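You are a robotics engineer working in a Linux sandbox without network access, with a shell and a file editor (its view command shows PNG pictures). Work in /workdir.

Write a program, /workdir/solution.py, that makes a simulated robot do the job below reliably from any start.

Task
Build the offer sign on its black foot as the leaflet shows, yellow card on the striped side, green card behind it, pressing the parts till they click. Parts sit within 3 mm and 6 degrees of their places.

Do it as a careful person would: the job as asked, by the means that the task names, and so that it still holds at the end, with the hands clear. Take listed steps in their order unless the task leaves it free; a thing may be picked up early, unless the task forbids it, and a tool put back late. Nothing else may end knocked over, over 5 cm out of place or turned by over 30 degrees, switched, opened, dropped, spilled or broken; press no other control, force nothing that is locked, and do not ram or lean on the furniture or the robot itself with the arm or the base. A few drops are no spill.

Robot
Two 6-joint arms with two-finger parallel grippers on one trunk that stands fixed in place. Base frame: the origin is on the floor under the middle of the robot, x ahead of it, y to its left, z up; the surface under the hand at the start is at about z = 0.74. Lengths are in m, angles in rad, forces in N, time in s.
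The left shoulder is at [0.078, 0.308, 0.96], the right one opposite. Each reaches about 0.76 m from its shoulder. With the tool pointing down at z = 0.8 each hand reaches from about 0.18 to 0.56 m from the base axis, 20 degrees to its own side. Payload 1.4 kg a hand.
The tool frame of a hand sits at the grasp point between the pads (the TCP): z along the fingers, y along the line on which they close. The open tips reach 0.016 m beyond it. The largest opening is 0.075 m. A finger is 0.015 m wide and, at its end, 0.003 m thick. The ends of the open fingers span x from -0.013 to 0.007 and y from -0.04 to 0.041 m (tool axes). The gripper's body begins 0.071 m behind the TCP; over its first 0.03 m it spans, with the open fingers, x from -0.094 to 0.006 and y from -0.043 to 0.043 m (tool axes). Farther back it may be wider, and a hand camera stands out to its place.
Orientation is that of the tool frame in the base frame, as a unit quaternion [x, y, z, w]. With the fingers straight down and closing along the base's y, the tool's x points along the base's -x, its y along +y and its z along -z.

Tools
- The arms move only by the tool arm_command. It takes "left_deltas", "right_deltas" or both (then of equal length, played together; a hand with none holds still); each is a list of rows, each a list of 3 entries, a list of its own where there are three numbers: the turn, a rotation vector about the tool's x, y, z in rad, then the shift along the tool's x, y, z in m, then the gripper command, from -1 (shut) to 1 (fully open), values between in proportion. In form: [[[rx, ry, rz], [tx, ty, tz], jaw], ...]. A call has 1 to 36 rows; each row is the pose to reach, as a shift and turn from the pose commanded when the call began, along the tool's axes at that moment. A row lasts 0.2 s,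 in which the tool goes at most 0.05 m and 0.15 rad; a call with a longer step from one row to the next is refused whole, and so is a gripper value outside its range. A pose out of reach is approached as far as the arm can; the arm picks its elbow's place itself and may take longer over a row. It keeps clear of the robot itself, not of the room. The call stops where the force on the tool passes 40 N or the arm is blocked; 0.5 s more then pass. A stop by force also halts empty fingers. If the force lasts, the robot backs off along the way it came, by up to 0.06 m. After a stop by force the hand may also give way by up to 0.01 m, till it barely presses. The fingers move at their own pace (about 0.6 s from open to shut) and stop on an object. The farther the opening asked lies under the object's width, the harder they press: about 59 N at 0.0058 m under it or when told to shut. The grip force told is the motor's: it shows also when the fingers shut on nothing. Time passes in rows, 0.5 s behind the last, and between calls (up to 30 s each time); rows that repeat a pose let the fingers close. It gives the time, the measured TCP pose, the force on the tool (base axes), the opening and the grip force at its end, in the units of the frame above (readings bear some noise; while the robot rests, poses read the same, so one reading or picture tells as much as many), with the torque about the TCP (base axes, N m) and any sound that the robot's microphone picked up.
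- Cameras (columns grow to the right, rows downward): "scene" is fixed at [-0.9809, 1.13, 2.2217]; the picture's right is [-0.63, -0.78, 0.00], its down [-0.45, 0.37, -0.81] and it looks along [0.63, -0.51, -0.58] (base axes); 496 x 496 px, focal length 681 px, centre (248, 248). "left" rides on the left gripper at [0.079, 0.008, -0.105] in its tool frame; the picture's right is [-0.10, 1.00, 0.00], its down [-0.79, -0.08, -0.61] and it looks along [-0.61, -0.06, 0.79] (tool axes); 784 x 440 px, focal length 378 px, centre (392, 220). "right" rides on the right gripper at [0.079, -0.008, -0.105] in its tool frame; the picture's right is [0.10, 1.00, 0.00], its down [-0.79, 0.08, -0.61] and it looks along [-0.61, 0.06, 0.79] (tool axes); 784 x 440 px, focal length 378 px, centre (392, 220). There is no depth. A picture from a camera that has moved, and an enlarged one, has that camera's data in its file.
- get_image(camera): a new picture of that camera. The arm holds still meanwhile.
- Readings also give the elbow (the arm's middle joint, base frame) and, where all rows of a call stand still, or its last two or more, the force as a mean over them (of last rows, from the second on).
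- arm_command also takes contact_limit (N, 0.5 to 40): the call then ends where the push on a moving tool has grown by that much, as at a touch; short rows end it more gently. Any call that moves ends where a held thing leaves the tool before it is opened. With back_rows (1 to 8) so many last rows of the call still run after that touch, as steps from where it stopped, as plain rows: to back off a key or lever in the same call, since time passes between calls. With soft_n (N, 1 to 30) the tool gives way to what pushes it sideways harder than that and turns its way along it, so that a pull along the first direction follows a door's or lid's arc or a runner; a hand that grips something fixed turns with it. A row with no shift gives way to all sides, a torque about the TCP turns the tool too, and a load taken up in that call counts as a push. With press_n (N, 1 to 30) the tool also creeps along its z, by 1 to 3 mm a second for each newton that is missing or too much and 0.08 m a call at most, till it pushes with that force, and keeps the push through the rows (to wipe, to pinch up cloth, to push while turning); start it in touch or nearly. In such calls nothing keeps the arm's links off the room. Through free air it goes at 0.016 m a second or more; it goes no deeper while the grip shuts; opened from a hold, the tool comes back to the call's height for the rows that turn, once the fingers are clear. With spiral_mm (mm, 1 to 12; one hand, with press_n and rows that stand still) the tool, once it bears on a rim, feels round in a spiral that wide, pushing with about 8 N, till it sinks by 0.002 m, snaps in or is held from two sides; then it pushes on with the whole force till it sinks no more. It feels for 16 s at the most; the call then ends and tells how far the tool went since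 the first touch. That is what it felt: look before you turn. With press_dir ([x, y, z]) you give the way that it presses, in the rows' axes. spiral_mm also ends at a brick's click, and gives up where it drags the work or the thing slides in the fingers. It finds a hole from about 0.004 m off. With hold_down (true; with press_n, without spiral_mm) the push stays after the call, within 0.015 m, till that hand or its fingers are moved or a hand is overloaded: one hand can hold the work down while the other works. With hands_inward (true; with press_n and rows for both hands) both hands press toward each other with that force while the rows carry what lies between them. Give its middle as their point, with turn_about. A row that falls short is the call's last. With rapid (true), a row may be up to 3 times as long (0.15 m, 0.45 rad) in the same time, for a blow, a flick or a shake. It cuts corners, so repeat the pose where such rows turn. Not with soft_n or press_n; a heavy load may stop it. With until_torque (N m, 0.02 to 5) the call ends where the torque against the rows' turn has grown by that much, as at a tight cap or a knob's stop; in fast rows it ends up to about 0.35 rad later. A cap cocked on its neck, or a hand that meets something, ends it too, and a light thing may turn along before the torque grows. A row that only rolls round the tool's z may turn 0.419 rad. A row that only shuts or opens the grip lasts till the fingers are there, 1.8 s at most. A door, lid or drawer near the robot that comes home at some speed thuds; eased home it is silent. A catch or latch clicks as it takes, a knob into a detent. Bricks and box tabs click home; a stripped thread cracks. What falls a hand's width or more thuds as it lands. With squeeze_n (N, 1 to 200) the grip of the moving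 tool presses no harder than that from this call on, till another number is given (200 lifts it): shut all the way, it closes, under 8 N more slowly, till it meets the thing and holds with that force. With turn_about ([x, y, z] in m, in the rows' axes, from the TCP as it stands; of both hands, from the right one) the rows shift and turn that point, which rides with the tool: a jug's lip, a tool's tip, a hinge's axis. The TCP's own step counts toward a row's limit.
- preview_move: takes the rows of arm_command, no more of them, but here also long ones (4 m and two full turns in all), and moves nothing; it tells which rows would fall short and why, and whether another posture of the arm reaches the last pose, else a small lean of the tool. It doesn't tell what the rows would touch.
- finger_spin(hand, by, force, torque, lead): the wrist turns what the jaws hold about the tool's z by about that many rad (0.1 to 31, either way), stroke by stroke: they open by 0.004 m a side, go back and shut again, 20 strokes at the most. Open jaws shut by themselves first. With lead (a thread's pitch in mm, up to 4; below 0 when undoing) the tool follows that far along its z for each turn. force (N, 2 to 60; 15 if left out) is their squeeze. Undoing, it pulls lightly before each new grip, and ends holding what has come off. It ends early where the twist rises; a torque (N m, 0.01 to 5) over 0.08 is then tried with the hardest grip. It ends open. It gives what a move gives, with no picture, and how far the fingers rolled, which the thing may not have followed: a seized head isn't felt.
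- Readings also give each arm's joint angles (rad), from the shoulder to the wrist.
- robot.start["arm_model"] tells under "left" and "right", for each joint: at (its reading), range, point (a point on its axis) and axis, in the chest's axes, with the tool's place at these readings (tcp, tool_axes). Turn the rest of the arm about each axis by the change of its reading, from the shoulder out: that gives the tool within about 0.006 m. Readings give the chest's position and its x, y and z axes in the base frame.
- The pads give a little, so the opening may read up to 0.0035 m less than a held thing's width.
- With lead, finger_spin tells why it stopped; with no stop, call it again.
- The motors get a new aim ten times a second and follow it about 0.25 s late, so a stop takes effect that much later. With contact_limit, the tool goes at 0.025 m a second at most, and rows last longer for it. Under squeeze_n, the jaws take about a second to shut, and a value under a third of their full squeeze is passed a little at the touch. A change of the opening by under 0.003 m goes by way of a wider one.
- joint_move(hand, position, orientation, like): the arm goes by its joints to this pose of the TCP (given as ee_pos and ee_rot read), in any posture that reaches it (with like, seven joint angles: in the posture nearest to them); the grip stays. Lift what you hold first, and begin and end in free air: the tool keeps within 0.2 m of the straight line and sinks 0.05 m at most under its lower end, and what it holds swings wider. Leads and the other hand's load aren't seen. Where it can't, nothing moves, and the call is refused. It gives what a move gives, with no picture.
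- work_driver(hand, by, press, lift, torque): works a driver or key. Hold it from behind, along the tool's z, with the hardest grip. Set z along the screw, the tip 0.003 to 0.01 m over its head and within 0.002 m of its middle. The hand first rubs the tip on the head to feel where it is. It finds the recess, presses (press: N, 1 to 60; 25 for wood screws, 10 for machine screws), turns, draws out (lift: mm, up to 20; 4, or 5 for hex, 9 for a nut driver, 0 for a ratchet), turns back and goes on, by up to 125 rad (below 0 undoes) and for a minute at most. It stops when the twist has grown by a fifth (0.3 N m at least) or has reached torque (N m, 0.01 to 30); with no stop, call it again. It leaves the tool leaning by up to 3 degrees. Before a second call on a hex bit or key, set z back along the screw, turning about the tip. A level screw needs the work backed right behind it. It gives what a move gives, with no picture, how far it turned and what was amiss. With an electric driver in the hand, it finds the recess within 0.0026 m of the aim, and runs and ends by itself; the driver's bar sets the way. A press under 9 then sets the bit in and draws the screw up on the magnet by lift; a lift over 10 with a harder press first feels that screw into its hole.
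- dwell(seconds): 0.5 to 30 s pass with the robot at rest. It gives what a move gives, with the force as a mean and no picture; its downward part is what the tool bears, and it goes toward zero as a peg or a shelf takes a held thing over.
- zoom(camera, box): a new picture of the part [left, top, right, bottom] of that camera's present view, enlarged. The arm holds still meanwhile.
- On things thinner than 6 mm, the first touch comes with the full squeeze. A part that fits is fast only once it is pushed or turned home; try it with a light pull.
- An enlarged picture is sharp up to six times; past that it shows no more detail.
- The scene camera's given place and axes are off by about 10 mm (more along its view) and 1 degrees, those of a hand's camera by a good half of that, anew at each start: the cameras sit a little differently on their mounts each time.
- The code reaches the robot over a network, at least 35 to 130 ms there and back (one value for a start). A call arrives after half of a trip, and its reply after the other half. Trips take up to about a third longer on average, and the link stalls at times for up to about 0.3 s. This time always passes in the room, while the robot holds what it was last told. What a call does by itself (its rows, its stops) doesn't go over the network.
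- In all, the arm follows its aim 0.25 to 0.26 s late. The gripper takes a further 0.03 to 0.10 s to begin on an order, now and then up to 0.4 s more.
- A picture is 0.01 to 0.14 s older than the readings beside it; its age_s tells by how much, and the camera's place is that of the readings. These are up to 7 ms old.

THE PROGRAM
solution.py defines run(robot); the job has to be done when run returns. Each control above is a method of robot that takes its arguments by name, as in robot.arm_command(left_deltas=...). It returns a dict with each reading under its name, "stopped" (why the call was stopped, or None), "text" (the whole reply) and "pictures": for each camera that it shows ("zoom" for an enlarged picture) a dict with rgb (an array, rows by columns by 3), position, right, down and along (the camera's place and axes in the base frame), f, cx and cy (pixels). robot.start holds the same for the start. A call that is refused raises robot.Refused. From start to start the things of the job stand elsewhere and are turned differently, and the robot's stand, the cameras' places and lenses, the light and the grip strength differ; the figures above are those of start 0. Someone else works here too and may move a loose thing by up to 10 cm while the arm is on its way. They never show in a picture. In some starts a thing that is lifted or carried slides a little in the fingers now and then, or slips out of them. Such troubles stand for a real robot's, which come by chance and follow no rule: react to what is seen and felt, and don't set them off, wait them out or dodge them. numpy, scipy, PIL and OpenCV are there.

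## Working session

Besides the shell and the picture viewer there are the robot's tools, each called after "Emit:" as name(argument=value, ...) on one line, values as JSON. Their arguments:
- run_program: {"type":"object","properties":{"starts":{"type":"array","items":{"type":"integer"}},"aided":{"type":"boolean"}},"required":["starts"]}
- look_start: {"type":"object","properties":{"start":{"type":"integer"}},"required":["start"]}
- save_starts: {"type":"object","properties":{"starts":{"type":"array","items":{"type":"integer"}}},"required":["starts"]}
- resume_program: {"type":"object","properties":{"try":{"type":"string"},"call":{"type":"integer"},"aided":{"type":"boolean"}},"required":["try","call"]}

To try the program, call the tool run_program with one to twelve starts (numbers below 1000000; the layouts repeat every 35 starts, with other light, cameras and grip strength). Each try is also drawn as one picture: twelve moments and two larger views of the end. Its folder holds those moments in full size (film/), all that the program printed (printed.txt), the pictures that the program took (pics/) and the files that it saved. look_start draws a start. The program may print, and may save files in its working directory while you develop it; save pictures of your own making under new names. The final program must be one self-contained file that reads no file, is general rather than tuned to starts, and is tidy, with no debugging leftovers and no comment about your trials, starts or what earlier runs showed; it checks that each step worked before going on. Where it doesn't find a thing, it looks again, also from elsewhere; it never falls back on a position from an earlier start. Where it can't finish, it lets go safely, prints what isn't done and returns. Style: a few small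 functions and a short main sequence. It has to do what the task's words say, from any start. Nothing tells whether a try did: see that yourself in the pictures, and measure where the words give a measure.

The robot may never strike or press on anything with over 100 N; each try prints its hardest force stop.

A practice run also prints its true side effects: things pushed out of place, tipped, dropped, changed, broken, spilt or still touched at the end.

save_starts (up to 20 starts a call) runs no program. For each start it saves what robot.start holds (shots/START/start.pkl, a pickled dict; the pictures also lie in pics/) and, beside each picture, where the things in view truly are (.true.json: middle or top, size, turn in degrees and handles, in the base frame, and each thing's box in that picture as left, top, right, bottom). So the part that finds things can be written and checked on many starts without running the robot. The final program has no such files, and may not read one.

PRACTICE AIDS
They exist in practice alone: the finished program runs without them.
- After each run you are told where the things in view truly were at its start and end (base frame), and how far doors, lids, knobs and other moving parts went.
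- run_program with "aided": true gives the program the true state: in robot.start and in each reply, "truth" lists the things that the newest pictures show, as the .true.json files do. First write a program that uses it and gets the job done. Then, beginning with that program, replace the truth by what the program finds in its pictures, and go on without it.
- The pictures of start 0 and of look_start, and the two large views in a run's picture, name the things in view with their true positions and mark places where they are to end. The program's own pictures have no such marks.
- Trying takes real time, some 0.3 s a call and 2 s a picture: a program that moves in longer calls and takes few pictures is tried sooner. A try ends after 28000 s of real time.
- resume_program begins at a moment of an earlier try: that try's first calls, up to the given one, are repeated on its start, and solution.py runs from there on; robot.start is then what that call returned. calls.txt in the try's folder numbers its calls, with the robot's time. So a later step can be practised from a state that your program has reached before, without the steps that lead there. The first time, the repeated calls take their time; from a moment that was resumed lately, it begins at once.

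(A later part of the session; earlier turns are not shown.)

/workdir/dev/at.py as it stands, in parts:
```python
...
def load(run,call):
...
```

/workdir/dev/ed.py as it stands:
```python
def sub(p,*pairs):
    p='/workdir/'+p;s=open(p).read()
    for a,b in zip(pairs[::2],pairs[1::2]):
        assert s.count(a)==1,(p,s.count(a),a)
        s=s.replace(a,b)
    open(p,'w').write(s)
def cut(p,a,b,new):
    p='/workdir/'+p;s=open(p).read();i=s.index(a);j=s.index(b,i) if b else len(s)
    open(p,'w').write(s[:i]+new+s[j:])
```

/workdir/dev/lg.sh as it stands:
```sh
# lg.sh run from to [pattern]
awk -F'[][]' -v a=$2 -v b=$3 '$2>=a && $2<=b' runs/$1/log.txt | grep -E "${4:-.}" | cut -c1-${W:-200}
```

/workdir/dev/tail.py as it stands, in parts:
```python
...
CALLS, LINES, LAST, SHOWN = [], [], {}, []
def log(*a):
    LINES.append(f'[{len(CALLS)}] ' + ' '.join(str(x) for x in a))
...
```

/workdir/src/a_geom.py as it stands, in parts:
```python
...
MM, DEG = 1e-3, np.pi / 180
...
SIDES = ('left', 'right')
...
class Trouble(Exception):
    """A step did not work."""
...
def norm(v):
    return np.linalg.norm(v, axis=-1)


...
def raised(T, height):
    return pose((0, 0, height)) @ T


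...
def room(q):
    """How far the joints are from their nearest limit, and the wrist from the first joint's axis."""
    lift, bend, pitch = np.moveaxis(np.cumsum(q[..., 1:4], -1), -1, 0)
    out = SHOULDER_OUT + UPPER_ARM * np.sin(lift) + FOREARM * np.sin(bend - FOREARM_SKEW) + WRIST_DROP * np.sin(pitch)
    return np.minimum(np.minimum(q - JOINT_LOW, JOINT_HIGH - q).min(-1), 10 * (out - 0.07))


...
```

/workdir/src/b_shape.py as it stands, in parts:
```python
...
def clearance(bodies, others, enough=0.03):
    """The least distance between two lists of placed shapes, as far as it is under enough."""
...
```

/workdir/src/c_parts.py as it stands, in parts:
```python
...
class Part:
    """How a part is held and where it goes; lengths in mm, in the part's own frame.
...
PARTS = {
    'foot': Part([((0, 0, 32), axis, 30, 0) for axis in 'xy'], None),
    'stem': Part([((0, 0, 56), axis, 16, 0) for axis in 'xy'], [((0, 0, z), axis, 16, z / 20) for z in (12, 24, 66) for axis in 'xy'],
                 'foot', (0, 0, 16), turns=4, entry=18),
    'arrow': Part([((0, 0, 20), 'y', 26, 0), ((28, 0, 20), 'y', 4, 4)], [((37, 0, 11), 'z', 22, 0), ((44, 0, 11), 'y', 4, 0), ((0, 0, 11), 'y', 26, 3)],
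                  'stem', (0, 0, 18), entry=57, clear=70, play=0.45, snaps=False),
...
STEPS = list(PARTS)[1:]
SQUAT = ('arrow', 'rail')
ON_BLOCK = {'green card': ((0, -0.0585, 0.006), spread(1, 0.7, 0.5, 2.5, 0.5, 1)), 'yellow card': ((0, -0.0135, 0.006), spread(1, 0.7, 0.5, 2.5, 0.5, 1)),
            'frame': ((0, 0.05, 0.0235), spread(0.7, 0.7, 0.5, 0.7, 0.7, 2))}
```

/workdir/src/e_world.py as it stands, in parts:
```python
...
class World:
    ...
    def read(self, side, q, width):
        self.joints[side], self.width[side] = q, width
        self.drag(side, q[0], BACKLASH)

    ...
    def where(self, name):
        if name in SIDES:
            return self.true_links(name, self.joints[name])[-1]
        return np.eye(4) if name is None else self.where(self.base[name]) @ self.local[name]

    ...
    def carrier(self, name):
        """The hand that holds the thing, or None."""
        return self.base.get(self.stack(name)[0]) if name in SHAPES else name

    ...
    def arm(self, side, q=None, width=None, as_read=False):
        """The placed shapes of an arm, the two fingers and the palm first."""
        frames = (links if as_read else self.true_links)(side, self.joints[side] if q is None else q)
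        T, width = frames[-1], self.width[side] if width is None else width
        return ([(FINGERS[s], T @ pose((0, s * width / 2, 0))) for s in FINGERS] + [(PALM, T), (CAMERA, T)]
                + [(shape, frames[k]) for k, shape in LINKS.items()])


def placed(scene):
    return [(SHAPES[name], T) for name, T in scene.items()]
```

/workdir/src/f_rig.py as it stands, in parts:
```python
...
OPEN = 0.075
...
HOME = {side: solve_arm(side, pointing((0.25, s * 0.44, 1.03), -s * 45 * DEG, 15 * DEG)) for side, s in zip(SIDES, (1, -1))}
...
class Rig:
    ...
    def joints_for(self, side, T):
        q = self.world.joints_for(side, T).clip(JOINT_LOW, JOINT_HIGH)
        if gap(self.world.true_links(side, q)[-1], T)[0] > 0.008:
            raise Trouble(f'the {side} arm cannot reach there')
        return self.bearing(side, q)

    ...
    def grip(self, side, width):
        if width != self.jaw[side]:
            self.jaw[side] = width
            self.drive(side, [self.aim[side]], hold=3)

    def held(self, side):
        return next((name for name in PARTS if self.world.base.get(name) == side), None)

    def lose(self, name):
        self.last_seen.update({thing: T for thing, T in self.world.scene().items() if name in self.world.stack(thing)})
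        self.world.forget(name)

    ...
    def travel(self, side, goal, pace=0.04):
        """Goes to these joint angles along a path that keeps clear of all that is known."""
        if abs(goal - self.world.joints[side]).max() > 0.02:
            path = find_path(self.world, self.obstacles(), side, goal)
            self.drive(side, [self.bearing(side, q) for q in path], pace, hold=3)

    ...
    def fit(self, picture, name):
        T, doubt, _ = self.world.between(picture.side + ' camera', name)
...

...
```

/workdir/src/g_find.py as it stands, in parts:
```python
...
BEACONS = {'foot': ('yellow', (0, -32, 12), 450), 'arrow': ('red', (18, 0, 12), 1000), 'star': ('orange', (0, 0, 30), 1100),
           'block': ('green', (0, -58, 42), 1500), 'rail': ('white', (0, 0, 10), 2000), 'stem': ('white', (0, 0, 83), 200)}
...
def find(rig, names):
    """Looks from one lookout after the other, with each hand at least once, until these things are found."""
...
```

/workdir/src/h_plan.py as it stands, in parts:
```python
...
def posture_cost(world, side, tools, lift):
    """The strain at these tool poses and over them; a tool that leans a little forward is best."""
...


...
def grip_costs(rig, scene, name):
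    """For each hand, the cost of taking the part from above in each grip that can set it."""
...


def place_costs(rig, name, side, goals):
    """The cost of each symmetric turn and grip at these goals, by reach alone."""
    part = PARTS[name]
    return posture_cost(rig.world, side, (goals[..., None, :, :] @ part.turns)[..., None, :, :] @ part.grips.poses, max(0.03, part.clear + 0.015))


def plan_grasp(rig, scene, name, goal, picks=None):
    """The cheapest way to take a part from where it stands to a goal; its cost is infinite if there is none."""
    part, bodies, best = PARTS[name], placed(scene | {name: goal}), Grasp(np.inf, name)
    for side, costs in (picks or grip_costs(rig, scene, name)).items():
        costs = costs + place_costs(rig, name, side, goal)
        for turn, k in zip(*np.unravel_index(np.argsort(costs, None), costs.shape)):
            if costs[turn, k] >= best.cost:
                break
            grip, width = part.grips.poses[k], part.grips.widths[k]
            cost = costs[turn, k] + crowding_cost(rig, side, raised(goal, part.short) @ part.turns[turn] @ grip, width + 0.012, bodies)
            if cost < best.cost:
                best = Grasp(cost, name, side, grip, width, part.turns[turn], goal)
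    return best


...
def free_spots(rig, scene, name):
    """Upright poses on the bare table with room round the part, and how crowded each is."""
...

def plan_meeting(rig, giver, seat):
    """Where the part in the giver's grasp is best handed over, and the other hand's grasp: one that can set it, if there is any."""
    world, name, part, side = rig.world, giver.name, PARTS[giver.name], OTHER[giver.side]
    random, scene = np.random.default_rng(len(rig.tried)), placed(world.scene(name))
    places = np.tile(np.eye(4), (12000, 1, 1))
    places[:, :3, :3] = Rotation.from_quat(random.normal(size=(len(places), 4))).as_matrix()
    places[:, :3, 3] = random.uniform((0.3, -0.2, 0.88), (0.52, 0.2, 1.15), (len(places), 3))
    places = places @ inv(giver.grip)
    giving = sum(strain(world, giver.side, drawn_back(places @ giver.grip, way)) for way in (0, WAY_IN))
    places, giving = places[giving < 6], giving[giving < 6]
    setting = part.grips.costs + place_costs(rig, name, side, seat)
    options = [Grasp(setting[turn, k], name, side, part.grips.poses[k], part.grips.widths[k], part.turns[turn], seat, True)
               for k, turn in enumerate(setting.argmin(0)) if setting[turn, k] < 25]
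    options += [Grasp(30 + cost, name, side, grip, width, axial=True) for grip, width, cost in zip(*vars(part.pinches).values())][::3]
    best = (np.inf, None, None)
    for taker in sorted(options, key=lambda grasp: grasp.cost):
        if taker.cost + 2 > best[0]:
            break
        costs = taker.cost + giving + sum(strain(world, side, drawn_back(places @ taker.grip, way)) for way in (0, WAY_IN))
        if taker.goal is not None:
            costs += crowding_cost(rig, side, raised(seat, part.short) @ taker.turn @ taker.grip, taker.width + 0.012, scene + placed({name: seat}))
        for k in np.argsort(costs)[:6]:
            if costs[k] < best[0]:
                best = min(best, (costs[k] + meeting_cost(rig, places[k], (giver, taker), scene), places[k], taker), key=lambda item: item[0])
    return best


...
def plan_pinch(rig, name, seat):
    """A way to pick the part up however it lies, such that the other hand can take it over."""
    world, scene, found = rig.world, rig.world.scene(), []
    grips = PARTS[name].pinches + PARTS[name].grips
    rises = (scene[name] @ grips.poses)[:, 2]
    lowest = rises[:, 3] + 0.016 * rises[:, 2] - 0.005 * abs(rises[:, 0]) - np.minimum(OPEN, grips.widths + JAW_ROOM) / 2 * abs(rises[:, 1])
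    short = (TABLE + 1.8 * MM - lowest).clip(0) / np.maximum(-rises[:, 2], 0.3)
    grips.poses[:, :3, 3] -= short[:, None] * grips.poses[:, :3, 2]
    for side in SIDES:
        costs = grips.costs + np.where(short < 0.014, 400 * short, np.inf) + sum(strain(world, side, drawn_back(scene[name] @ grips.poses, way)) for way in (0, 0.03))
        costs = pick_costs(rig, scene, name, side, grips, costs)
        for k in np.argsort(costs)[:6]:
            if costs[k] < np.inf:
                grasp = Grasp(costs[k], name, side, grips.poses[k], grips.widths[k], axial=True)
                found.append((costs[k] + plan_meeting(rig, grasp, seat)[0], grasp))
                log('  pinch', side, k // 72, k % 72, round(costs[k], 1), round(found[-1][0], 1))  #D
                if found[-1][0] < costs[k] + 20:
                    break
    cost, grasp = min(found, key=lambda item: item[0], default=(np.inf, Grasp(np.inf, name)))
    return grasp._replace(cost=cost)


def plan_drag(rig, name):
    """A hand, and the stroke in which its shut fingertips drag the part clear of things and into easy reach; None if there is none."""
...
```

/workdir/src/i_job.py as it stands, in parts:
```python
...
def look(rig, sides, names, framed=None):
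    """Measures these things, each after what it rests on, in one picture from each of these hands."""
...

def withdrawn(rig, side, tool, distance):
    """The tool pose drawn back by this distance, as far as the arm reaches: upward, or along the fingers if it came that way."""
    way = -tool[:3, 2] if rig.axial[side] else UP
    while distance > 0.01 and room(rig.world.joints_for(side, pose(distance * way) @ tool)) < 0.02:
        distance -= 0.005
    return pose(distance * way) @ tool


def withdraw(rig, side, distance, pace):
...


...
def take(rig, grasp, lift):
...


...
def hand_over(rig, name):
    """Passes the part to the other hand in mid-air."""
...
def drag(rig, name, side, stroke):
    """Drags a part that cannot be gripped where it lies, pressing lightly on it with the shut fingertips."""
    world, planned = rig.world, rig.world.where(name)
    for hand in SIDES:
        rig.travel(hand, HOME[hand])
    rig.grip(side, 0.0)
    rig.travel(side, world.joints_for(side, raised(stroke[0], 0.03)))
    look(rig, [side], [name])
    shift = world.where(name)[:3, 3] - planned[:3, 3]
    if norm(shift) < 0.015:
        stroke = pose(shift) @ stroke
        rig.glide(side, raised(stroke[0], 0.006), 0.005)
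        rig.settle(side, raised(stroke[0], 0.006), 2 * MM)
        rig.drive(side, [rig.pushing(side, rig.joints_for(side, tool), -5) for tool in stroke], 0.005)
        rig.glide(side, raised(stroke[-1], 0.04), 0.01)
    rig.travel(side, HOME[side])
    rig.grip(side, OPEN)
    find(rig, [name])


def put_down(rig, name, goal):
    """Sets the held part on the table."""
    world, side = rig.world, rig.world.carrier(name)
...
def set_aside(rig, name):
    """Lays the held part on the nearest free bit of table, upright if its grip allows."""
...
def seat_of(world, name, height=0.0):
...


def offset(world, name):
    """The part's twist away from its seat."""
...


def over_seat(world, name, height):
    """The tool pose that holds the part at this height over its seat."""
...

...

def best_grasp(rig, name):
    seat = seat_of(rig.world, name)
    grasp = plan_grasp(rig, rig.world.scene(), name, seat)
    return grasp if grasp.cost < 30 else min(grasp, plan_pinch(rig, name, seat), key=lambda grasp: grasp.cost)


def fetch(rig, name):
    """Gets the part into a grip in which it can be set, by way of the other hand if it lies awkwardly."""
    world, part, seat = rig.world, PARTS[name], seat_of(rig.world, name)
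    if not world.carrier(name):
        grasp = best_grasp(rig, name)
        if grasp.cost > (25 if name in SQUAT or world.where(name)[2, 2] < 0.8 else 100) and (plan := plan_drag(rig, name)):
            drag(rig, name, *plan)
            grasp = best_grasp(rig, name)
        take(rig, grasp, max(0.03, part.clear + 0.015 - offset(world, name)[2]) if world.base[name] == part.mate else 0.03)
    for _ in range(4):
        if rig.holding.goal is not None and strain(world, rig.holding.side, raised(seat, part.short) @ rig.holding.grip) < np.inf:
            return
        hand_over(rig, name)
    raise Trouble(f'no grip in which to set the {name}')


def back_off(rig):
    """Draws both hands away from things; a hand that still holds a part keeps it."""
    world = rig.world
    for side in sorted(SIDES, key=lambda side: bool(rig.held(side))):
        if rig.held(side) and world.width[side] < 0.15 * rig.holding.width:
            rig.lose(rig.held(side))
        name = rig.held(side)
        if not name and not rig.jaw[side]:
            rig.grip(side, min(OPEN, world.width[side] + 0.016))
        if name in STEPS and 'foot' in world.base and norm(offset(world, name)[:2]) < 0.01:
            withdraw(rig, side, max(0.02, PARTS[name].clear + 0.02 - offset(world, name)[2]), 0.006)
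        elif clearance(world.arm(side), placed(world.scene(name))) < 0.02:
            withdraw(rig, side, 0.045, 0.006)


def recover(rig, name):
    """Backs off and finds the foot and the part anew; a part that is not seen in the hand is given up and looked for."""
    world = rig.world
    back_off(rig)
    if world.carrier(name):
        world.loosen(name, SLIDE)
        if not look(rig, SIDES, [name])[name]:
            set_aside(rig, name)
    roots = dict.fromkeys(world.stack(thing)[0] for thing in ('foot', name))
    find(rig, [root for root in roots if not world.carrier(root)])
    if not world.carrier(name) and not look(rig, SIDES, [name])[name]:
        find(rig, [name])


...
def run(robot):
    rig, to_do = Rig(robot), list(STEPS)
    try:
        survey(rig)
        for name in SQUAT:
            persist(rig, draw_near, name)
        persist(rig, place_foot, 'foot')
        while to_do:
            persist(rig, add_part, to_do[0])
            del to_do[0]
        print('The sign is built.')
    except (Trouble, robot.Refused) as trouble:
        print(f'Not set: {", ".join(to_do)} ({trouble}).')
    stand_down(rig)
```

```bash
cd /workdir && python3 dev/sum.py 12 | cut -c1-420
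```

```text
048_start108 | foot@16 3.3r5 footmove 
   <30 stopped in row 7 (right hand): the held thing left the tool; the commanded pose is now the measured one ['stopped in row 7 (right hand): the held> 
   <32 TROUBLE foot the right arm was stopped: stopped in row 7 (right hand): the held thing left the tool; the commanded pose is now the> | stem@40 1.4r20 x1 | arrow@72 3.4r15 tight0.3@74 x1 | frame@111 8.0r30 tight1.7@113 x1 | green@142 5.5r25 ~green@146 ~green@151 x1 | yello@188 5.8r30 ~yello@192 tight0.2@208 x1 | rail@233 1.3r25 x1 | star@267 1.8r30 tight1.4@269 
   <282 stopped in row 15 (right hand): the held thing left the tool; the commanded pose is now the measured one ['heard: thud', 'stopped in row 15 (righ> 
   <284 TROUBLE star the right arm was stopped: stopped in row 15 (right hand): the held thing left the tool; the commanded pose is now th> | star@294 3.6l65 x1 | 333 calls cpu 116
048_start109 | stem@16 1.2l25 x2 | arrow@65 8.8l-10 tight0.5@80 x1 | frame@102 4.7l25 tight0.5@102 tight0.8@104 x1 | green@133 3.0r40 tight0.3@133 x1 | yello@175 6.0l40 tight0.1@192 x1 | rail@213 1.7l30 tight0.2@213 x1 | star@243 2.6l30 tight0.8@245 tight1.2@258 
   <269 None ['heard: snap, pop']> P9 P14 P20 x1 | star@278 1.1r30 tight2.5@278 tight1.1@280 P9 P14 P20 x0 | rail@297 2.1r45 x0 | 316 calls cpu 91
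048_start111 | stem@16 0.9r25 x1 | arrow@50 2.8r20 ~stem@90 x1 | frame@90 4.5r25 tight0.7@92 x1 | green@121 3.6l50 tight0.1@134 ~frame@147 ~frame@166 x1 | yello@166 4.9l55 x1 | rail@203 2.9r15 x1 | star@240 9.8r35 x1 | 274 calls cpu 71
048_start112 | stem@16 1.1r20 ~foot@37 x1 | arrow@47 3.3r10 x1 | frame@96 4.9l25 tight0.7@96 ~frame@115 
   <115 TROUBLE frame the left arm cannot reach there> tight6.4@124 
   <124 TROUBLE frame no free way for the left arm> tight6.4@128 
   <128 TROUBLE frame no free way for the left arm> tight6.4@132 
   <132 TROUBLE frame no free way for the left arm> tight6.4@136 
   <136 TROUBLE frame no free way for the left arm> tight6.4@140 
   <140 TROUBLE frame no free way for the left arm> tight6.4@144 
   <144 TROUBLE frame no free way for the left arm> | 151 calls cpu 127
048_start113 | stem@22 1.3r20 x1 | arrow@60 5.1l20 x1 | frame@103 4.7l25 tight2.3@105 x1 | green@137 1.5r30 x1 | yello@185 6.1r50 tight1.3@187 tight1.3@201 x1 | rail@227 1.6r25 x1 | star@259 8.5l-25 tight0.6@261 ~foot@284 ~foot@287 x1 tight3.7@296 | 298 calls cpu 93
048_start114 | foot@16 3.8r15 footmove | stem@43 1.2r20 x1 | arrow@74 3.0l25 x1 | frame@134 4.2l25 tight2.3@136 ~frame@153 x1 | green@169 2.2l40 x1 | yello@212 4.5l40 x1 | rail@252 13.4r-10 tight1.3@265 x1 | star@282 3.5r25 tight4.3@284 tight2.2@297 x1 tight4.4@323 | 324 calls cpu 86
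048_start115 | foot@16 3.4r5 footmove | stem@41 1.2r20 x1 | arrow@74 2.3l30 x1 | frame@116 7.0l25 tight1.7@118 x1 | green@157 3.0l45 ~green@166 x1 | yello@199 5.0l50 ~yello@205 x1 | rail@238 1.6r25 x1 | star@274 5.8r-5 tight2.0@276 x1 | 307 calls cpu 80
048_start116 | foot@16 3.4r5 
   <23 TROUBLE foot the foot is not where it was> | foot@32 3.8r20 footmove | stem@53 1.3r20 x1 | arrow@85 3.8r0 ~stem@122 ~stem@137 x3 | frame@161 5.5r25 tight1.0@163 ~frame@170 x1 | green@194 2.3r30 tight2.5@196 ~green@198 x1 | yello@237 3.6r35 ~yello@241 x1 | rail@276 1.4r30 x1 | star@306 3.7r40 tight2.7@308 tight0.3@325 x1 | 344 calls cpu 118
048_start117 | foot@16 3.8r5 footmove | stem@39 1.1r25 x1 | arrow@73 3.4r45 x1 | frame@113 7.2l25 tight0.6@113 x1 | green@151 1.7r25 ~green@157 x1 | yello@194 4.1r40 x1 | rail@231 1.9r15 tight1.2@233 tight3.1@245 x1 | star@263 2.4r25 tight1.7@265 x1 | 299 calls cpu 96
048_start118 | stem@16 1.1r15 x1 | arrow@48 10.5l-25 
   <55 TROUBLE arrow the arrow is not where it was> tight1.2@59 | arrow@64 11.2l-25 ~stem@155 
   <245 TROUBLE arrow the arrow would not go in> 
   <254 TROUBLE arrow there is no room for the left arm> 
   <258 TROUBLE arrow there is no room for the left arm> 
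   <262 TROUBLE arrow there is no room for the left arm> 
   <266 TROUBLE arrow there is no room for the left arm> 
   <270 TROUBLE arrow there is no room for the left arm> tight6.4@270 | 271 calls cpu 94
048_start119 | foot@16 3.6r20 footmove | stem@40 1.1r20 x1 | arrow@71 2.4l35 x1 | frame@112 7.4l30 tight0.1@114 x1 | green@151 4.2r25 tight0.1@153 tight5.8@170 x1 | yello@202 5.7l45 ~frame@247 x1 | rail@247 1.4r25 ~frame@283 x1 | star@283 4.5r45 tight0.6@285 
   <313 None ['heard: pop']> x1 | star@318 0.8r30 P9 P14 P20 x0 | rail@338 1.7r45 
   <354 TROUBLE star the rail is not seen where it should be> | 365 calls cpu 82
048_start163 | stem@16 1.1r25 x1 
   <51 NOTE drag 13.3 ('right', [[0.601, 0.035, 0.772], [0.611, -0.004, 0.772]], array([ 0.57,  0.48, -0.67]))> 
   <66 TROUBLE arrow no way to take hold of the arrow> 
   <72 NOTE drag 9.1 ('right', [[0.601, 0.004, 0.774], [0.501, 0.004, 0.774]], array([ 0.54,  0.2 , -0.82]))> 
   <120 TROUBLE arrow could not find the arrow> 
   <159 TROUBLE arrow could not find the arrow> 
   <198 TROUBLE arrow could not find the arrow> 
   <234 TROUBLE arrow could not find the arrow> 
   <267 TROUBLE arrow could not find the arrow> 
   <300 TROUBLE arrow could not find the arrow> | 302 calls cpu 227
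```

```bash
cd /workdir && W=140 sh dev/lg.sh 048_start112 104 128 | grep -v "hue\|patch\|close" | head -60; python3 dev/replay.py runs/048_start112 108 109 114 115 118 119
```

```text
[104]     settle [-0.49 -0.17 -0.07] 0.27
[105]     fit l f378 block q0.79 sh0.28 n125 su2 e0.95
[105]     fit l f378 frame q0.77 sh0.72 n171 su1 e0.95
[105]     settle [-0.62  0.68 -0.56] 0.25
[106]     settle [ 0.4   0.41 -1.62] 0.18
[107] gripped frame 0.0171
[110]     fit l f378 frame q0.78 sh0.69 n167 su1 e0.90
[110]   path left 4 3 0
[112]   path right 2 3 0
[115]     fit l f378 foot q0.70 sh0.23 n83 su1 e1.01
[115]     fit r f608 foot q0.70 sh0.38 n110 su2 e2.25
[115]     fit r f608 stem q0.63 sh0.64 n79 su1 e2.25
[115]     fit l f378 frame q0.22 sh0.72 n173 su3 e1.01
[115]     fit r f608 frame q0.25 sh0.72 n482 su4 e2.25
[115]     fit l f378 frame q0.62 sh0.60 n277 su5 e1.01
[115]     fit r f608 frame q0.72 sh0.89 n476 su5 e2.25
[115]   shifted frame
[115]   off frame [  3.98  -0.84  15.3    0.43 -13.05   0.32] [0.25 0.39 0.28 0.26 0.22 0.43]
[115] TROUBLE frame the left arm cannot reach there
[118]     fit l f378 frame q0.62 sh0.59 n269 su0 e0.94
[118]     fit r f897 frame q0.73 sh0.83 n637 su1 e2.25
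[118]   path left 1 1 0
[119]   path right 1 1 0
[121]     fit r f378 star q0.71 sh1.00 n90 su0 e1.61
[121]     fit r f378 block q0.72 sh0.73 n96 su1 e1.61
[121]     fit r f378 rail q0.71 sh1.00 n85 su1 e1.61
[122]     fit r f1553 foot q0.77 sh0.88 n606 su1 e1.61
[122]   path left 1 1 0
[124]     fit l f378 foot q0.73 sh0.86 n132 su2 e1.59
[124]     fit l f378 arrow q0.70 sh0.91 n48 su1 e1.59
[124]     fit l f378 star q0.65 sh0.87 n71 su0 e1.59
[124]     fit l f378 rail q0.73 sh1.00 n60 su0 e1.59
[124]   path left 162 None 6.4
[124] TROUBLE frame no free way for the left arm
[126]     fit l f378 frame q0.64 sh0.60 n277 su0 e1.59
[127]     fit r f378 star q0.69 sh1.00 n87 su4 e1.61
[127]     fit r f378 block q0.70 sh0.73 n97 su3 e1.61
[127]     fit r f378 rail q0.71 sh1.00 n85 su1 e1.61
[128]     fit r f1550 foot q0.76 sh0.88 n604 su1 e1.61
[128]   path left 162 None 6.4
[128] TROUBLE frame no free way for the left arm
```

```bash
cd /workdir && W=150 sh dev/lg.sh 048_start118 72 135 | grep -v "hue\|patch\|close\|settle" | head -70
```

```text
[73]     fit l f718 arrow q0.73 sh0.89 n264 su1 e1.48
[74] gripped arrow 0.0252
[77]     fit l f724 arrow q0.68 sh0.75 n221 su6 e1.47
[77]     fit r f2245 arrow q0.65 sh0.58 n169 su6 e1.73
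[77]   path left 5 3 0
[80]   path right 1 1 0
[83]     fit l f706 foot q0.68 sh0.18 n78 su0 e0.69
[83]     fit r f1396 foot q0.71 sh0.61 n288 su0 e2.09
[83]     fit r f1396 stem q0.69 sh0.79 n156 su1 e2.09
[83]     fit l f706 arrow q0.70 sh0.75 n214 su1 e0.69
[83]     fit r f1396 arrow q0.76 sh0.21 n45 su6 e2.09
[83]   off arrow [ 2.42 -3.51 81.22 -0.31  0.32  0.13] [0.54 0.51 0.44 0.45 0.46 0.58]
[85]     swoop 59.5 [ 0.47 -0.9  57.31 -0.3  -0.18  0.11] [ 0.6 -2.1  0.2] [0. 0. 0. 0. 0. 0.]
[86]     swoop 59.5 [ 0.03 -0.83 58.68 -0.18 -0.08  0.09] [-0.7  0.8 -1.1] [ 0.   -0.19  0.12 -0.16  0.08 -0.08]
[87]     swoop 59.5 [-0.33  0.4  61.22  0.03  0.02  0.09] [ 0.3 -1.1  0.6] [-0.04 -0.23  0.11 -0.24  0.11 -0.12]
[89]     fit l f718 foot q0.72 sh0.18 n88 su0 e0.71
[89]     fit r f1592 foot q0.73 sh0.62 n334 su1 e2.09
[89]     fit r f1592 stem q0.75 sh0.47 n107 su0 e2.09
[89]     fit l f718 arrow q0.71 sh0.74 n217 su0 e0.71
[89]     fit r f1592 arrow q0.78 sh0.20 n47 su1 e2.09
[89]   off arrow [-0.53  0.37 61.55  0.05  0.09  0.28] [0.42 0.41 0.39 0.4  0.37 0.54]
[90]     swoop 59.5 [-0.25  1.01 60.69  0.41  0.04 -0.09] [-1.  -1.3  0.1] [-0.08 -0.45  0.8  -0.74  0.05 -0.29]
[91]     swoop 59.5 [ 0.43  0.65 62.24 -0.09 -0.05 -0.21] [-0.5  1.1  0.9] [-0.11 -0.2   0.46 -0.37  0.07 -0.22]
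[93]     fit l f713 foot q0.71 sh0.19 n89 su0 e0.72
[93]     fit r f1582 foot q0.73 sh0.61 n328 su0 e2.09
[93]     fit r f1582 stem q0.71 sh0.51 n115 su0 e2.09
[93]     fit l f713 arrow q0.71 sh0.74 n216 su0 e0.72
[93]     fit r f1582 arrow q0.77 sh0.22 n51 su0 e2.09
[93]   off arrow [ 0.3   0.7  62.33 -0.03  0.02 -0.08] [0.41 0.38 0.37 0.37 0.32 0.51]
[94]     swoop 59.5 [ 0.42 -0.86 57.03 -0.24  0.01 -0.02] [-0.2 -0.5 -0.5] [-0.02 -0.33  1.1  -0.88  0.05 -0.2 ]
[95]     swoop 59.5 [ 0.48 -0.7  57.1  -0.24 -0.   -0.17] [-0.1 -0.4  0.9] [ 0.06 -0.37  0.83 -0.72  0.02 -0.21]
[97]     fit l f713 foot q0.72 sh0.18 n90 su0 e0.75
[97]     fit r f1636 foot q0.72 sh0.62 n344 su1 e2.09
[97]     fit r f1636 stem q0.75 sh0.41 n96 su1 e2.09
[97]     fit l f713 arrow q0.70 sh0.74 n216 su0 e0.75
[97]     fit r f1636 arrow q0.78 sh0.20 n49 su1 e2.09
[97]   off arrow [ 0.33 -0.86 57.24 -0.25  0.06 -0.04] [0.38 0.35 0.36 0.35 0.3  0.49]
[98]     swoop 59.5 [ 0.06 -1.94 57.28 -0.48 -0.04 -0.02] [ 0.9 -1.9 -0.2] [ 0.11 -0.4   0.56 -0.57 -0.03 -0.21]
[99]     swoop 59.5 [-0.75  1.21 62.46  0.33  0.23 -0.1 ] [-0.7 -0.4 -0.4] [ 0.08 -0.4   0.29 -0.58 -0.04 -0.19]
[100]     swoop 59.5 [-0.43  0.36 59.39  0.21  0.13 -0.06] [ 0.   0.1 -0.3] [ 0.05 -0.27  0.37 -0.54 -0.15 -0.1 ]
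[102]     fit l f719 foot q0.73 sh0.18 n86 su0 e0.75
[102]     fit r f1609 foot q0.73 sh0.61 n334 su1 e2.09
[102]     fit r f1609 stem q0.75 sh0.43 n98 su1 e2.09
[102]     fit l f719 arrow q0.71 sh0.74 n219 su0 e0.75
[102]     fit r f1609 arrow q0.79 sh0.21 n50 su0 e2.09
[102]   off arrow [-0.25  0.44 59.35  0.24  0.15  0.01] [0.38 0.35 0.36 0.33 0.29 0.47]
[103]   sink 51.0 [-0.63  1.58 56.71  0.82  0.3  -0.02] [-0.6  0.4  2.3] [ 0.05 -0.27  0.37 -0.54 -0.15 -0.1 ]
[104]     swoop 59.5 [-0.51  0.29 60.09  0.23  0.24  0.  ] [ 1.1 -0.8  0.8] [ 0.05 -0.27  0.37 -0.54 -0.15 -0.1 ]
[106]     fit l f719 foot q0.73 sh0.18 n87 su0 e0.75
[106]     fit r f1597 foot q0.73 sh0.61 n331 su1 e2.09
[106]     fit r f1597 stem q0.74 sh0.43 n99 su1 e2.09
[106]     fit l f719 arrow q0.71 sh0.75 n220 su0 e0.75
[106]     fit r f1597 arrow q0.77 sh0.21 n49 su1 e2.09
[106]   off arrow [-0.45  0.34 60.34  0.27  0.27  0.08] [0.39 0.34 0.36 0.33 0.34 0.46]
[107]     swoop 59.5 [ 0.5   1.78 61.64  0.43 -0.12 -0.21] [-0.1 -1.1  0.5] [ 0.11 -0.09  0.05 -0.25 -0.29 -0.17]
[108]     swoop 59.5 [-0.01 -1.5  57.88 -0.15 -0.18 -0.2 ] [-0.3  0.4 -0.6] [ 0.13  0.07  0.06 -0.12 -0.18 -0.06]
[109]     swoop 59.5 [-0.64  1.99 61.48  0.17 -0.11 -0.08] [ 0.4 -1.3  0.2] [ 0.    0.42 -0.79  0.34 -0.07  0.11]
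[110]     swoop 59.5 [ 0.02 -1.74 57.46 -0.65 -0.17  0.01] [ 1.9 -3.2  1.2] [-0.07  0.12  0.08 -0.1   0.02  0.2 ]
[112]     fit l f713 foot q0.68 sh0.18 n86 su0 e0.73
[112]     fit r f1618 foot q0.72 sh0.62 n339 su1 e2.09
[112]     fit r f1618 stem q0.74 sh0.42 n97 su1 e2.09
[112]     fit l f713 arrow q0.71 sh0.74 n217 su0 e0.73
[112]     fit r f1618 arrow q0.77 sh0.21 n50 su1 e2.09
[112]   off arrow [ 0.33 -1.74 57.08 -0.66 -0.12  0.08] [0.37 0.32 0.35 0.32 0.31 0.44]
[113]     swoop 59.5 [ 0.06 -0.39 57.01 -0.09  0.08 -0.04] [ 0.7 -0.8 -0.3] [-0.05 -0.19  0.39 -0.54  0.03  0.14]
[115]     fit l f716 foot q0.71 sh0.18 n88 su0 e0.75
[115]     fit r f1629 foot q0.73 sh0.61 n338 su1 e2.09
[115]     fit r f1629 stem q0.75 sh0.41 n95 su1 e2.09
[115]     fit l f716 arrow q0.71 sh0.74 n216 su0 e0.75
[115]     fit r f1629 arrow q0.79 sh0.20 n48 su0 e2.09
```

```bash
cd /workdir && cat > dev/stat.py <<'E'
import glob,re,pickle,numpy as np,sys,collections
rows=[]
for d in sorted(glob.glob('runs/0[34][0-9]_*')+glob.glob('runs/0[5-9][0-9]_*')):
    if int(d[5:8])<int(sys.argv[1]):continue
    try:L=open(d+'/log.txt').read().split('\n');s,C=pickle.load(open(d+'/calls.pkl','rb'))
    except:continue
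    cur=None
    for l in L:
        m=re.match(r'\[(\d+)\] +(.*)',l)
        if not m:continue
        c,t=int(m[1]),m[2]
        if t.startswith('STEP'):w=re.match(r'STEP (.*?) ([\d.]+) (\w+) ',t);cur=dict(run=d[5:],name=w[1],cost=float(w[2]),side=w[3],sw=[],sinks=[],e=None)
        elif cur and t.startswith('swoop'):
            cur['sw'].append([float(x) for x in t.split('[')[1].split(']')[0].split()][:3]);q=C[c-1][2][cur['side']+'_joint angles'];cur['e']=q[3];cur['q']=q
        elif cur and t.startswith('sink'):cur['sinks'].append(t.split()[1])
        elif cur and (t.startswith('SET') or 'would not go' in t) and cur['sw']:cur['pecks']=cur['sinks'].count(cur['sinks'][0]);rows.append(cur);cur=None
print(len(rows))
for name in ('arrow','other'):
  for lo,hi in ((0,.7),(.7,.8),(.8,.9),(.9,1),(1,1.15),(1.15,1.4),(1.4,1.8),(1.8,3)):
    R=[r for r in rows if lo<=r['e']<hi and (r['name']=='arrow')==(name=='arrow')]
    if R:print(name,lo,hi,len(R),'swoops med',np.median([len(r['sw']) for r in R]),'max',max(len(r['sw']) for r in R),'pecks',sorted([r['pecks'] for r in R])[-5:])
for r in rows:
    if r['pecks']>2 or len(r['sw'])>22:print(r['run'],r['name'],r['cost'],r['pecks'],len(r['sw']),r['q'])
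E
python3 dev/stat.py 33
```

```text
255
arrow 0.7 0.8 1 swoops med 78.0 max 78 pecks [12]
arrow 0.9 1 4 swoops med 8.0 max 45 pecks [1, 2, 2, 9]
arrow 1 1.15 5 swoops med 8.0 max 10 pecks [1, 1, 1, 1, 1]
arrow 1.15 1.4 10 swoops med 6.5 max 17 pecks [2, 2, 2, 2, 3]
arrow 1.4 1.8 10 swoops med 6.0 max 15 pecks [1, 2, 2, 2, 2]
arrow 1.8 3 9 swoops med 3.0 max 20 pecks [1, 1, 1, 1, 3]
other 0 0.7 1 swoops med 3.0 max 3 pecks [1]
other 0.7 0.8 2 swoops med 6.0 max 8 pecks [1, 1]
other 0.8 0.9 7 swoops med 5.0 max 8 pecks [1, 1, 1, 1, 1]
other 0.9 1 14 swoops med 2.0 max 7 pecks [1, 1, 1, 1, 1]
other 1 1.15 38 swoops med 3.0 max 10 pecks [1, 1, 1, 2, 2]
other 1.15 1.4 47 swoops med 2.0 max 9 pecks [1, 1, 1, 1, 2]
other 1.4 1.8 69 swoops med 2.0 max 7 pecks [1, 1, 2, 2, 2]
other 1.8 3 38 swoops med 2.0 max 35 pecks [1, 1, 1, 1, 12]
037_start19 frame 4.2 12 35 [0.745, 0.206, 0.0, 1.997, 0.656, 1.283, -0.82]
037_start21 arrow 4.5 9 45 [1.035, 0.92, 0.0, 0.972, 1.187, 1.511, -0.515]
042_start30 arrow 5.8 3 13 [0.333, 0.812, 0.0, 1.21, 1.258, 1.508, 0.269]
048_start116 arrow 3.8 3 20 [0.654, 0.339, 0.0, 1.944, 0.845, 1.585, 0.096]
048_start118 arrow 11.2 12 78 [1.204, 1.091, 0.0, 0.771, 1.119, 1.983, -1.681]
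```

```bash
cd /workdir && for r in 048_start109:264:269 048_start119:306:318 045_start136:265:268; do IFS=: read a b c <<< "$r"; W=170 sh dev/lg.sh $a $b $c "sink|swoop|press|TEXT|off|SET"; echo; done;  W=170 sh dev/lg.sh 048_start109 234 243 "sink|press|TEXT|off|SET"; W=170 sh dev/lg.sh 048_start119 274 283 "sink|press|TEXT|off|SET";W=170 sh dev/lg.sh 045_start136 235 244 "sink|press|TEXT|off|SET"
```

```text
[265]     swoop 11.3 [ 0.36 -0.05  8.86  0.19 -0.39 -0.06] [ 1.2 -1.2 -0.8] [0. 0. 0. 0. 0. 0.]
[267]   off star [ 0.43  0.26  8.95  0.37 -0.37 -0.12] [0.21 0.18 0.16 0.29 0.23 0.22]
[268]   sink 2.8 [ 0.46 -0.39  1.69  0.2  -0.37 -0.09] [1.3 1.1 0. ] [0. 0. 0. 0. 0. 0.]
[269] TEXT None ['heard: snap, pop']
[269]   press 5 [ 0.5   0.28 -0.36  0.04 -0.36 -0.03] [-1.54, 0.52, 4.08] 3

[306]   off star [ 1.56  0.76 20.97 -0.23 -0.59  0.16] [0.24 0.23 0.18 0.38 0.31 0.28]
[308]     swoop 11.3 [-0.11 -0.05 13.56 -0.1  -0.04  0.05] [-0.4  0.7  1.2] [0. 0. 0. 0. 0. 0.]
[310]   off star [-0.17  0.31 13.54 -0.13 -0.06  0.02] [0.21 0.2  0.17 0.33 0.24 0.25]
[311]   sink 2.8 [ 0.31  0.38  4.29 -0.07 -0.19  0.03] [ 0.6 -0.9  0.6] [0. 0. 0. 0. 0. 0.]
[312] TEXT None ['heard: snap']
[312]   press 5 [ 1.   -0.92 -0.43 -0.38 -0.29  0.16] [-0.16, -1.57, 3.9] 4
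[313] TEXT None ['heard: pop']
[318]   off star [ 0.32 -0.21  0.41 -0.7   0.   -0.12] [0.19 0.38 0.19 0.32 0.22 0.39]
[318] SET star 3

[266]   off star [-0.24  0.31 12.83 -0.07 -0.05 -0.01] [0.21 0.19 0.16 0.31 0.22 0.25]
[267]   sink 2.8 [ 0.01 -0.22  2.58 -0.32 -0.15 -0.01] [ 1.3  1.6 -0.5] [-0.05  0.02 -0.24  0.03  0.03  0.04]
[268] TEXT None ['heard: snap, pop']
[268]   press 5 [ 0.45 -0.88 -0.86 -0.1  -0.06 -0.18] [-0.38, -0.11, 3.78] 3

[235]   off rail [ 0.42 -0.36  8.03  0.14 -0.41 -0.04] [0.21 0.19 0.16 0.27 0.13 0.17]
[236]   sink 1.2 [ 0.02 -0.2   1.44  0.02 -0.22 -0.01] [0.  0.1 1.5] [0. 0. 0. 0. 0. 0.]
[237] TEXT None ['heard: snap']
[237]   press 5 [ 0.02  0.17  0.08  0.06 -0.18  0.12] [-0.88, 0.95, 5.18] 3
[243]   off rail [ 0.28  0.03  0.65 -0.31  0.02  0.04] [0.19 0.21 0.16 0.32 0.16 0.23]
[243] SET rail 3
[275]   off rail [-0.27  0.31  8.97 -0.12 -0.16  0.13] [0.22 0.55 0.2  0.27 0.12 0.28]
[276]   sink 1.2 [-0.18  0.91  1.53 -0.12  0.06 -0.06] [0.5 0.9 1.4] [ 0.1  -0.34  0.54 -0.54 -0.22 -0.08]
[277] TEXT None ['heard: snap']
[277]   press 5 [-0.15  1.22 -0.01  0.36 -0.27 -0.08] [-0.28, -0.23, 5.08] 3
[283]   off rail [-0.03  0.16  0.67  0.53  0.05  0.03] [0.26 0.42 0.31 0.5  0.22 0.41]
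[283] SET rail 3
[236]   off rail [ 0.35 -0.01  8.47 -0.11 -0.24  0.14] [0.26 0.23 0.18 0.29 0.15 0.2 ]
[237]   sink 1.2 [ 0.05  0.35  1.57 -0.01 -0.17  0.13] [1.4 1.4 0.6] [ 0.05 -0.02 -0.22  0.11  0.09  0.05]
[238] TEXT None ['heard: snap']
[238]   press 5 [-0.39  0.09 -0.6   0.08  0.06  0.14] [-1.64, -1.25, 3.56] 3
[244]   off rail [-0.01  0.22  0.68  0.49  0.11  0.33] [0.21 0.25 0.17 0.39 0.17 0.23]
[244] SET rail 3
```

```bash
cd /workdir && PYTHONPATH=dev:$PYTHONPATH python3 - <<'E'
from ed import *
sub('src/c_parts.py',"SQUAT = ('arrow', 'rail')\n","",
"Part([((0, 0, 20), 'y', 26, 0), ((28, 0, 20), 'y', 4, 4)],","Part([((0, 0, 20), 'y', 26, 0), ((0, 0, 26), 'y', 26, 3), ((28, 0, 20), 'y', 4, 4)],")
cut('src/h_plan.py','def place_costs(','def plan_grasp(','''def place_costs(rig, name, side, goals):
    """The cost of each symmetric turn and grip at these goals, by reach alone. A stretched arm is too unsteady for a tight fit."""
    part = PARTS[name]
    tools = (goals[..., None, :, :] @ part.turns)[..., None, :, :] @ part.grips.poses
    stretch = (1.1 - rig.world.joints_for(side, raised(tools, part.entry))[..., 2]).clip(0)
    return posture_cost(rig.world, side, tools, max(0.03, part.clear + 0.015)) + 8 * stretch * (MM / part.play) ** 3


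''')
sub('src/h_plan.py','''def plan_meeting(''','''def plan_shift(rig, name, seat):
    """A move of the part to a spot on the table from which it can be taken and set in one grip, or None."""
    scene, grips = rig.world.scene(), PARTS[name].grips
    picks, (spots, costs) = grip_costs(rig, scene, name), free_spots(rig, scene, name)
    shortlist = np.argsort(costs + 15 * norm(spots[:, :2, 3] - (0.4, 0)))[:1200]
    spots, costs, best = spots[shortlist], costs[shortlist], (40, None)
    there = [(picks[side] + place_costs(rig, name, side, spots)).min((1, 2)) for side in SIDES]
    onward = [(grips.costs + posture_cost(rig.world, side, spots[:, None] @ grips.poses, 0.03) + place_costs(rig, name, side, seat).min(0)).min(1) for side in SIDES]
    for k in np.argsort(costs + np.min(there, 0) + np.min(onward, 0))[:36:3]:
        move = plan_grasp(rig, scene, name, spots[k], picks)
        if costs[k] + move.cost < best[0]:
            best = min(best, (costs[k] + move.cost + 2 * plan_grasp(rig, scene | {name: spots[k]}, name, seat).cost, move), key=lambda item: item[0])
    log('NOTE shift', round(best[0], 1), best[1] and best[1].goal[:2, 3].round(3))  #D
    return best[1]


def plan_meeting(''')
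cut('src/i_job.py','def best_grasp(','def recover(','''def best_grasp(rig, name):
    seat = seat_of(rig.world, name)
    grasp = plan_grasp(rig, rig.world.scene(), name, seat)
    return grasp if grasp.cost < 30 else min(grasp, plan_pinch(rig, name, seat), key=lambda grasp: grasp.cost)


def make_handy(rig, name):
    """Sets a part that lies awkwardly down elsewhere, or drags it there; true if it did."""
    upright = abs(rig.world.where(name)[2, 2]) > 0.8
    if upright and name in BEACONS and (move := plan_shift(rig, name, seat_of(rig.world, name))):
        take(rig, move, 0.03)
        put_down(rig, name, move.goal)
    elif (name == 'rail' or not upright) and (plan := plan_drag(rig, name)):
        drag(rig, name, *plan)
    else:
        return False
    return True


def can_set(rig, name):
    """Whether the part, as it now sits in the fingers, can be brought over its seat and into it."""
    world, part = rig.world, PARTS[name]
    reach = [room(world.joints_for(rig.holding.side, over_seat(world, name, height))) for height in (part.short, part.clear + 0.014)]
    return rig.holding.goal is not None and min(reach) > 0


def fetch(rig, name):
    """Gets the part into a grip in which it can be set, by way of the table or the other hand if it lies awkwardly."""
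    world, part = rig.world, PARTS[name]
    if not world.carrier(name):
        grasp = best_grasp(rig, name)
        if grasp.cost > 22 and make_handy(rig, name):
            grasp = best_grasp(rig, name)
        take(rig, grasp, max(0.03, part.clear + 0.015 - offset(world, name)[2]) if world.base[name] == part.mate else 0.03)
    for _ in range(4):
        if can_set(rig, name):
            return
        hand_over(rig, name)
    raise Trouble(f'no grip in which to set the {name}')


def back_off(rig):
    """Draws both hands away from things, as far as they can go; a hand that still holds a part keeps it."""
    world = rig.world
    for side in empty_first(rig):
        if rig.held(side) and world.width[side] < 0.15 * rig.holding.width:
            rig.lose(rig.held(side))
        name = rig.held(side)
        if not name and not rig.jaw[side]:
            rig.grip(side, min(OPEN, world.width[side] + 0.016))
        with contextlib.suppress(Trouble):
            if name in STEPS and 'foot' in world.base and norm(offset(world, name)[:2]) < 0.01:
                withdraw(rig, side, max(0.02, PARTS[name].clear + 0.02 - offset(world, name)[2]), 0.006)
            elif clearance(world.arm(side), placed(world.scene(name))) < 0.02:
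                withdraw(rig, side, 0.045, 0.006)


''')
sub('src/i_job.py','''def withdrawn(''','''def empty_first(rig):
    return sorted(SIDES, key=lambda side: bool(rig.held(side)))


def go_home(rig):
    for side in empty_first(rig):
        rig.travel(side, HOME[side])


def withdrawn(''','''    for hand in SIDES:
        rig.travel(hand, HOME[hand])
    rig.grip(side, 0.0)''','''    go_home(rig)
    rig.grip(side, 0.0)''',
'''        find(rig, [name])


def persist''','''        find(rig, [name])
    go_home(rig)


def persist''',
'''        if not look(rig, SIDES, [name])[name]:
            set_aside(rig, name)''','''        if not look(rig, SIDES, [name])[name]:
            go_home(rig)
            set_aside(rig, name)''',
'''        for name in SQUAT:
            persist(rig, draw_near, name)
''','''        persist(rig, draw_near, 'rail')
''',
'''    for side in SIDES:
        try:
            back_off(rig)''','''    for side in empty_first(rig):
        try:
            back_off(rig)''')
E
python3 dev/build.py; cat > /tmp/t1.py <<'E'
import sys,time;sys.path.insert(0,'/workdir/dev')
from at import *
for run,call,name in (('047_start128',50,'arrow'),('048_start163',51,'arrow'),('048_start118',48,'arrow')):
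    G,rig=load(run,call);globals().update({k:v for k,v in G.items() if k not in('run','call','name')});w=rig.world;T=w.where(name);print(name,T[:3,3],T[:3,0])
    print({s:c.min() for s,c in grip_costs(rig,w.scene(),name).items()})
    t=time.time();g=best_grasp(rig,name);print(g.cost,g.side,time.time()-t);t=time.time();plan_shift(rig,name,seat_of(w,name));print(time.time()-t,*LINES,sep='\n')
E
python3 /tmp/t1.py; cat dev/plantest.py
```

```text
1926 lines
arrow [0.614 0.04  0.74 ] [ 0.325 -0.946 -0.002]
{'left': np.float64(3.4855517132902167), 'right': np.float64(inf)}
34.81174699652536 left 6.226013660430908
4.091486215591431
[0]   pinch left 3 15 2.6 34.8
[0]   pinch left 3 59 4.9 37.1
[0]   pinch left 3 14 5.9 38.1
[0]   pinch left 2 4 7.0 38.9
[0]   pinch left 3 58 9.1 41.5
[0] NOTE shift 12.1 [ 0.43 -0.18]
arrow [0.61  0.042 0.74 ] [ 0.325 -0.946 -0.001]
{'left': np.float64(2.8862568083685867), 'right': np.float64(inf)}
34.51326458083835 left 8.192676544189453
3.7947301864624023
[0]   pinch left 3 15 2.3 34.5
[0]   pinch left 3 14 3.0 35.5
[0]   pinch left 3 59 4.6 36.9
[0]   pinch left 2 4 5.4 37.4
[0]   pinch left 3 58 6.1 38.7
[0]   pinch left 4 31 9.7 46.6
[0] NOTE shift 11.4 [ 0.43 -0.18]
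arrow [ 0.218 -0.     0.74 ] [ 0.97   0.243 -0.   ]
{'left': np.float64(2.011514798285569), 'right': np.float64(4.786183543545304)}
34.405120965885175 left 21.45644450187683
4.167853355407715
[0]   pinch left 1 35 0.6 35.9
[0]   pinch left 3 4 1.0 34.4
[0]   pinch left 3 5 2.0 35.0
[0]   pinch left 3 2 2.1 35.9
[0]   pinch left 3 3 2.1 36.1
[0]   pinch left 3 1 2.2 36.2
[0]   pinch right 1 0 0.2 36.1
[0]   pinch right 1 1 0.2 35.5
[0]   pinch right 1 35 0.3 35.3
[0]   pinch right 1 2 0.5 36.6
[0]   pinch right 1 34 0.8 36.3
[0]   pinch right 1 3 1.2 37.1
[0] NOTE shift 4.8 [0.28  0.015]
exec(open('dev/lib.py').read())
import json
log=lambda *a:None
show=log
def open_table(rig,p): return (p[:,0]>rig.edge)&(p[:,1]<rig.left)
class Fake:pass
def mkrig(s):
    T={}
    for f in [f'shots/{s}/pics/000_{c}.true.json' for c in('scene','left','right')]:
        for t in json.load(open(f))['things']:
            if t['name'] in NAMES:T[NAMES[t['name']]]=truth_pose(t)
    r=Fake();r.start=pickle.load(open(f'shots/{s}/start.pkl','rb'));rig=Rig(r)
    if 'block' not in T:T['block']=T['frame']@pose((0,-.05,-.024))
    if 'rail' not in T:T['rail']=yawed(1.57,(.22,.05,.74))
    for n,t in T.items():rig.world.put(n,None,t,ON_TABLE)
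    C=np.vstack([apply(t,SHAPES[n].corners) for n,t in T.items()]);rig.edge=C[:,0].min()-.03;rig.left=C[:,1].max()+.03
    rig.room.append((LEAFLET,pose((C[:,0].max()+.02,0,0))))
    return rig
if __name__=='__main__':
  for s in map(int,sys.argv[1:]) if sys.argv[1:] else range(35):
    rig=mkrig(s);t0=time.time();m=plan_foot(rig);W=rig.world;t1=time.time()-t0;o=f'{s} {t1:.0f}s '
    if m: o+=f'{m.side[0]}{m.cost:.0f} {norm(m.goal[:2,3]-W.where("foot")[:2,3]):.2f}->{m.goal[0,3]:.2f},{m.goal[1,3]:.2f},{np.arctan2(m.goal[1,0],m.goal[0,0])/DEG:.0f} ';W.local['foot']=m.goal
    else:o+='stay '
    for n in STEPS:
        seat=seat_on(W.where('foot'),n);g=plan_grasp(rig,W.scene(),n,seat)
        if g.cost>30:
            g=plan_pinch(rig,n,seat);o+=f'*{n}({g.cost:.0f}) '
        else:o+=f'{n[:3]}:{g.side[0]}{np.arctan2(-g.grip[2,0],-g.grip[2,2])/DEG:.0f}'+(f'@{g.grip[0,3]*1e3:.0f}' if g.grip[0,3] else '')+f'({g.cost:.0f}) '
        W.local[n]=seat
    print(o,flush=True)
```

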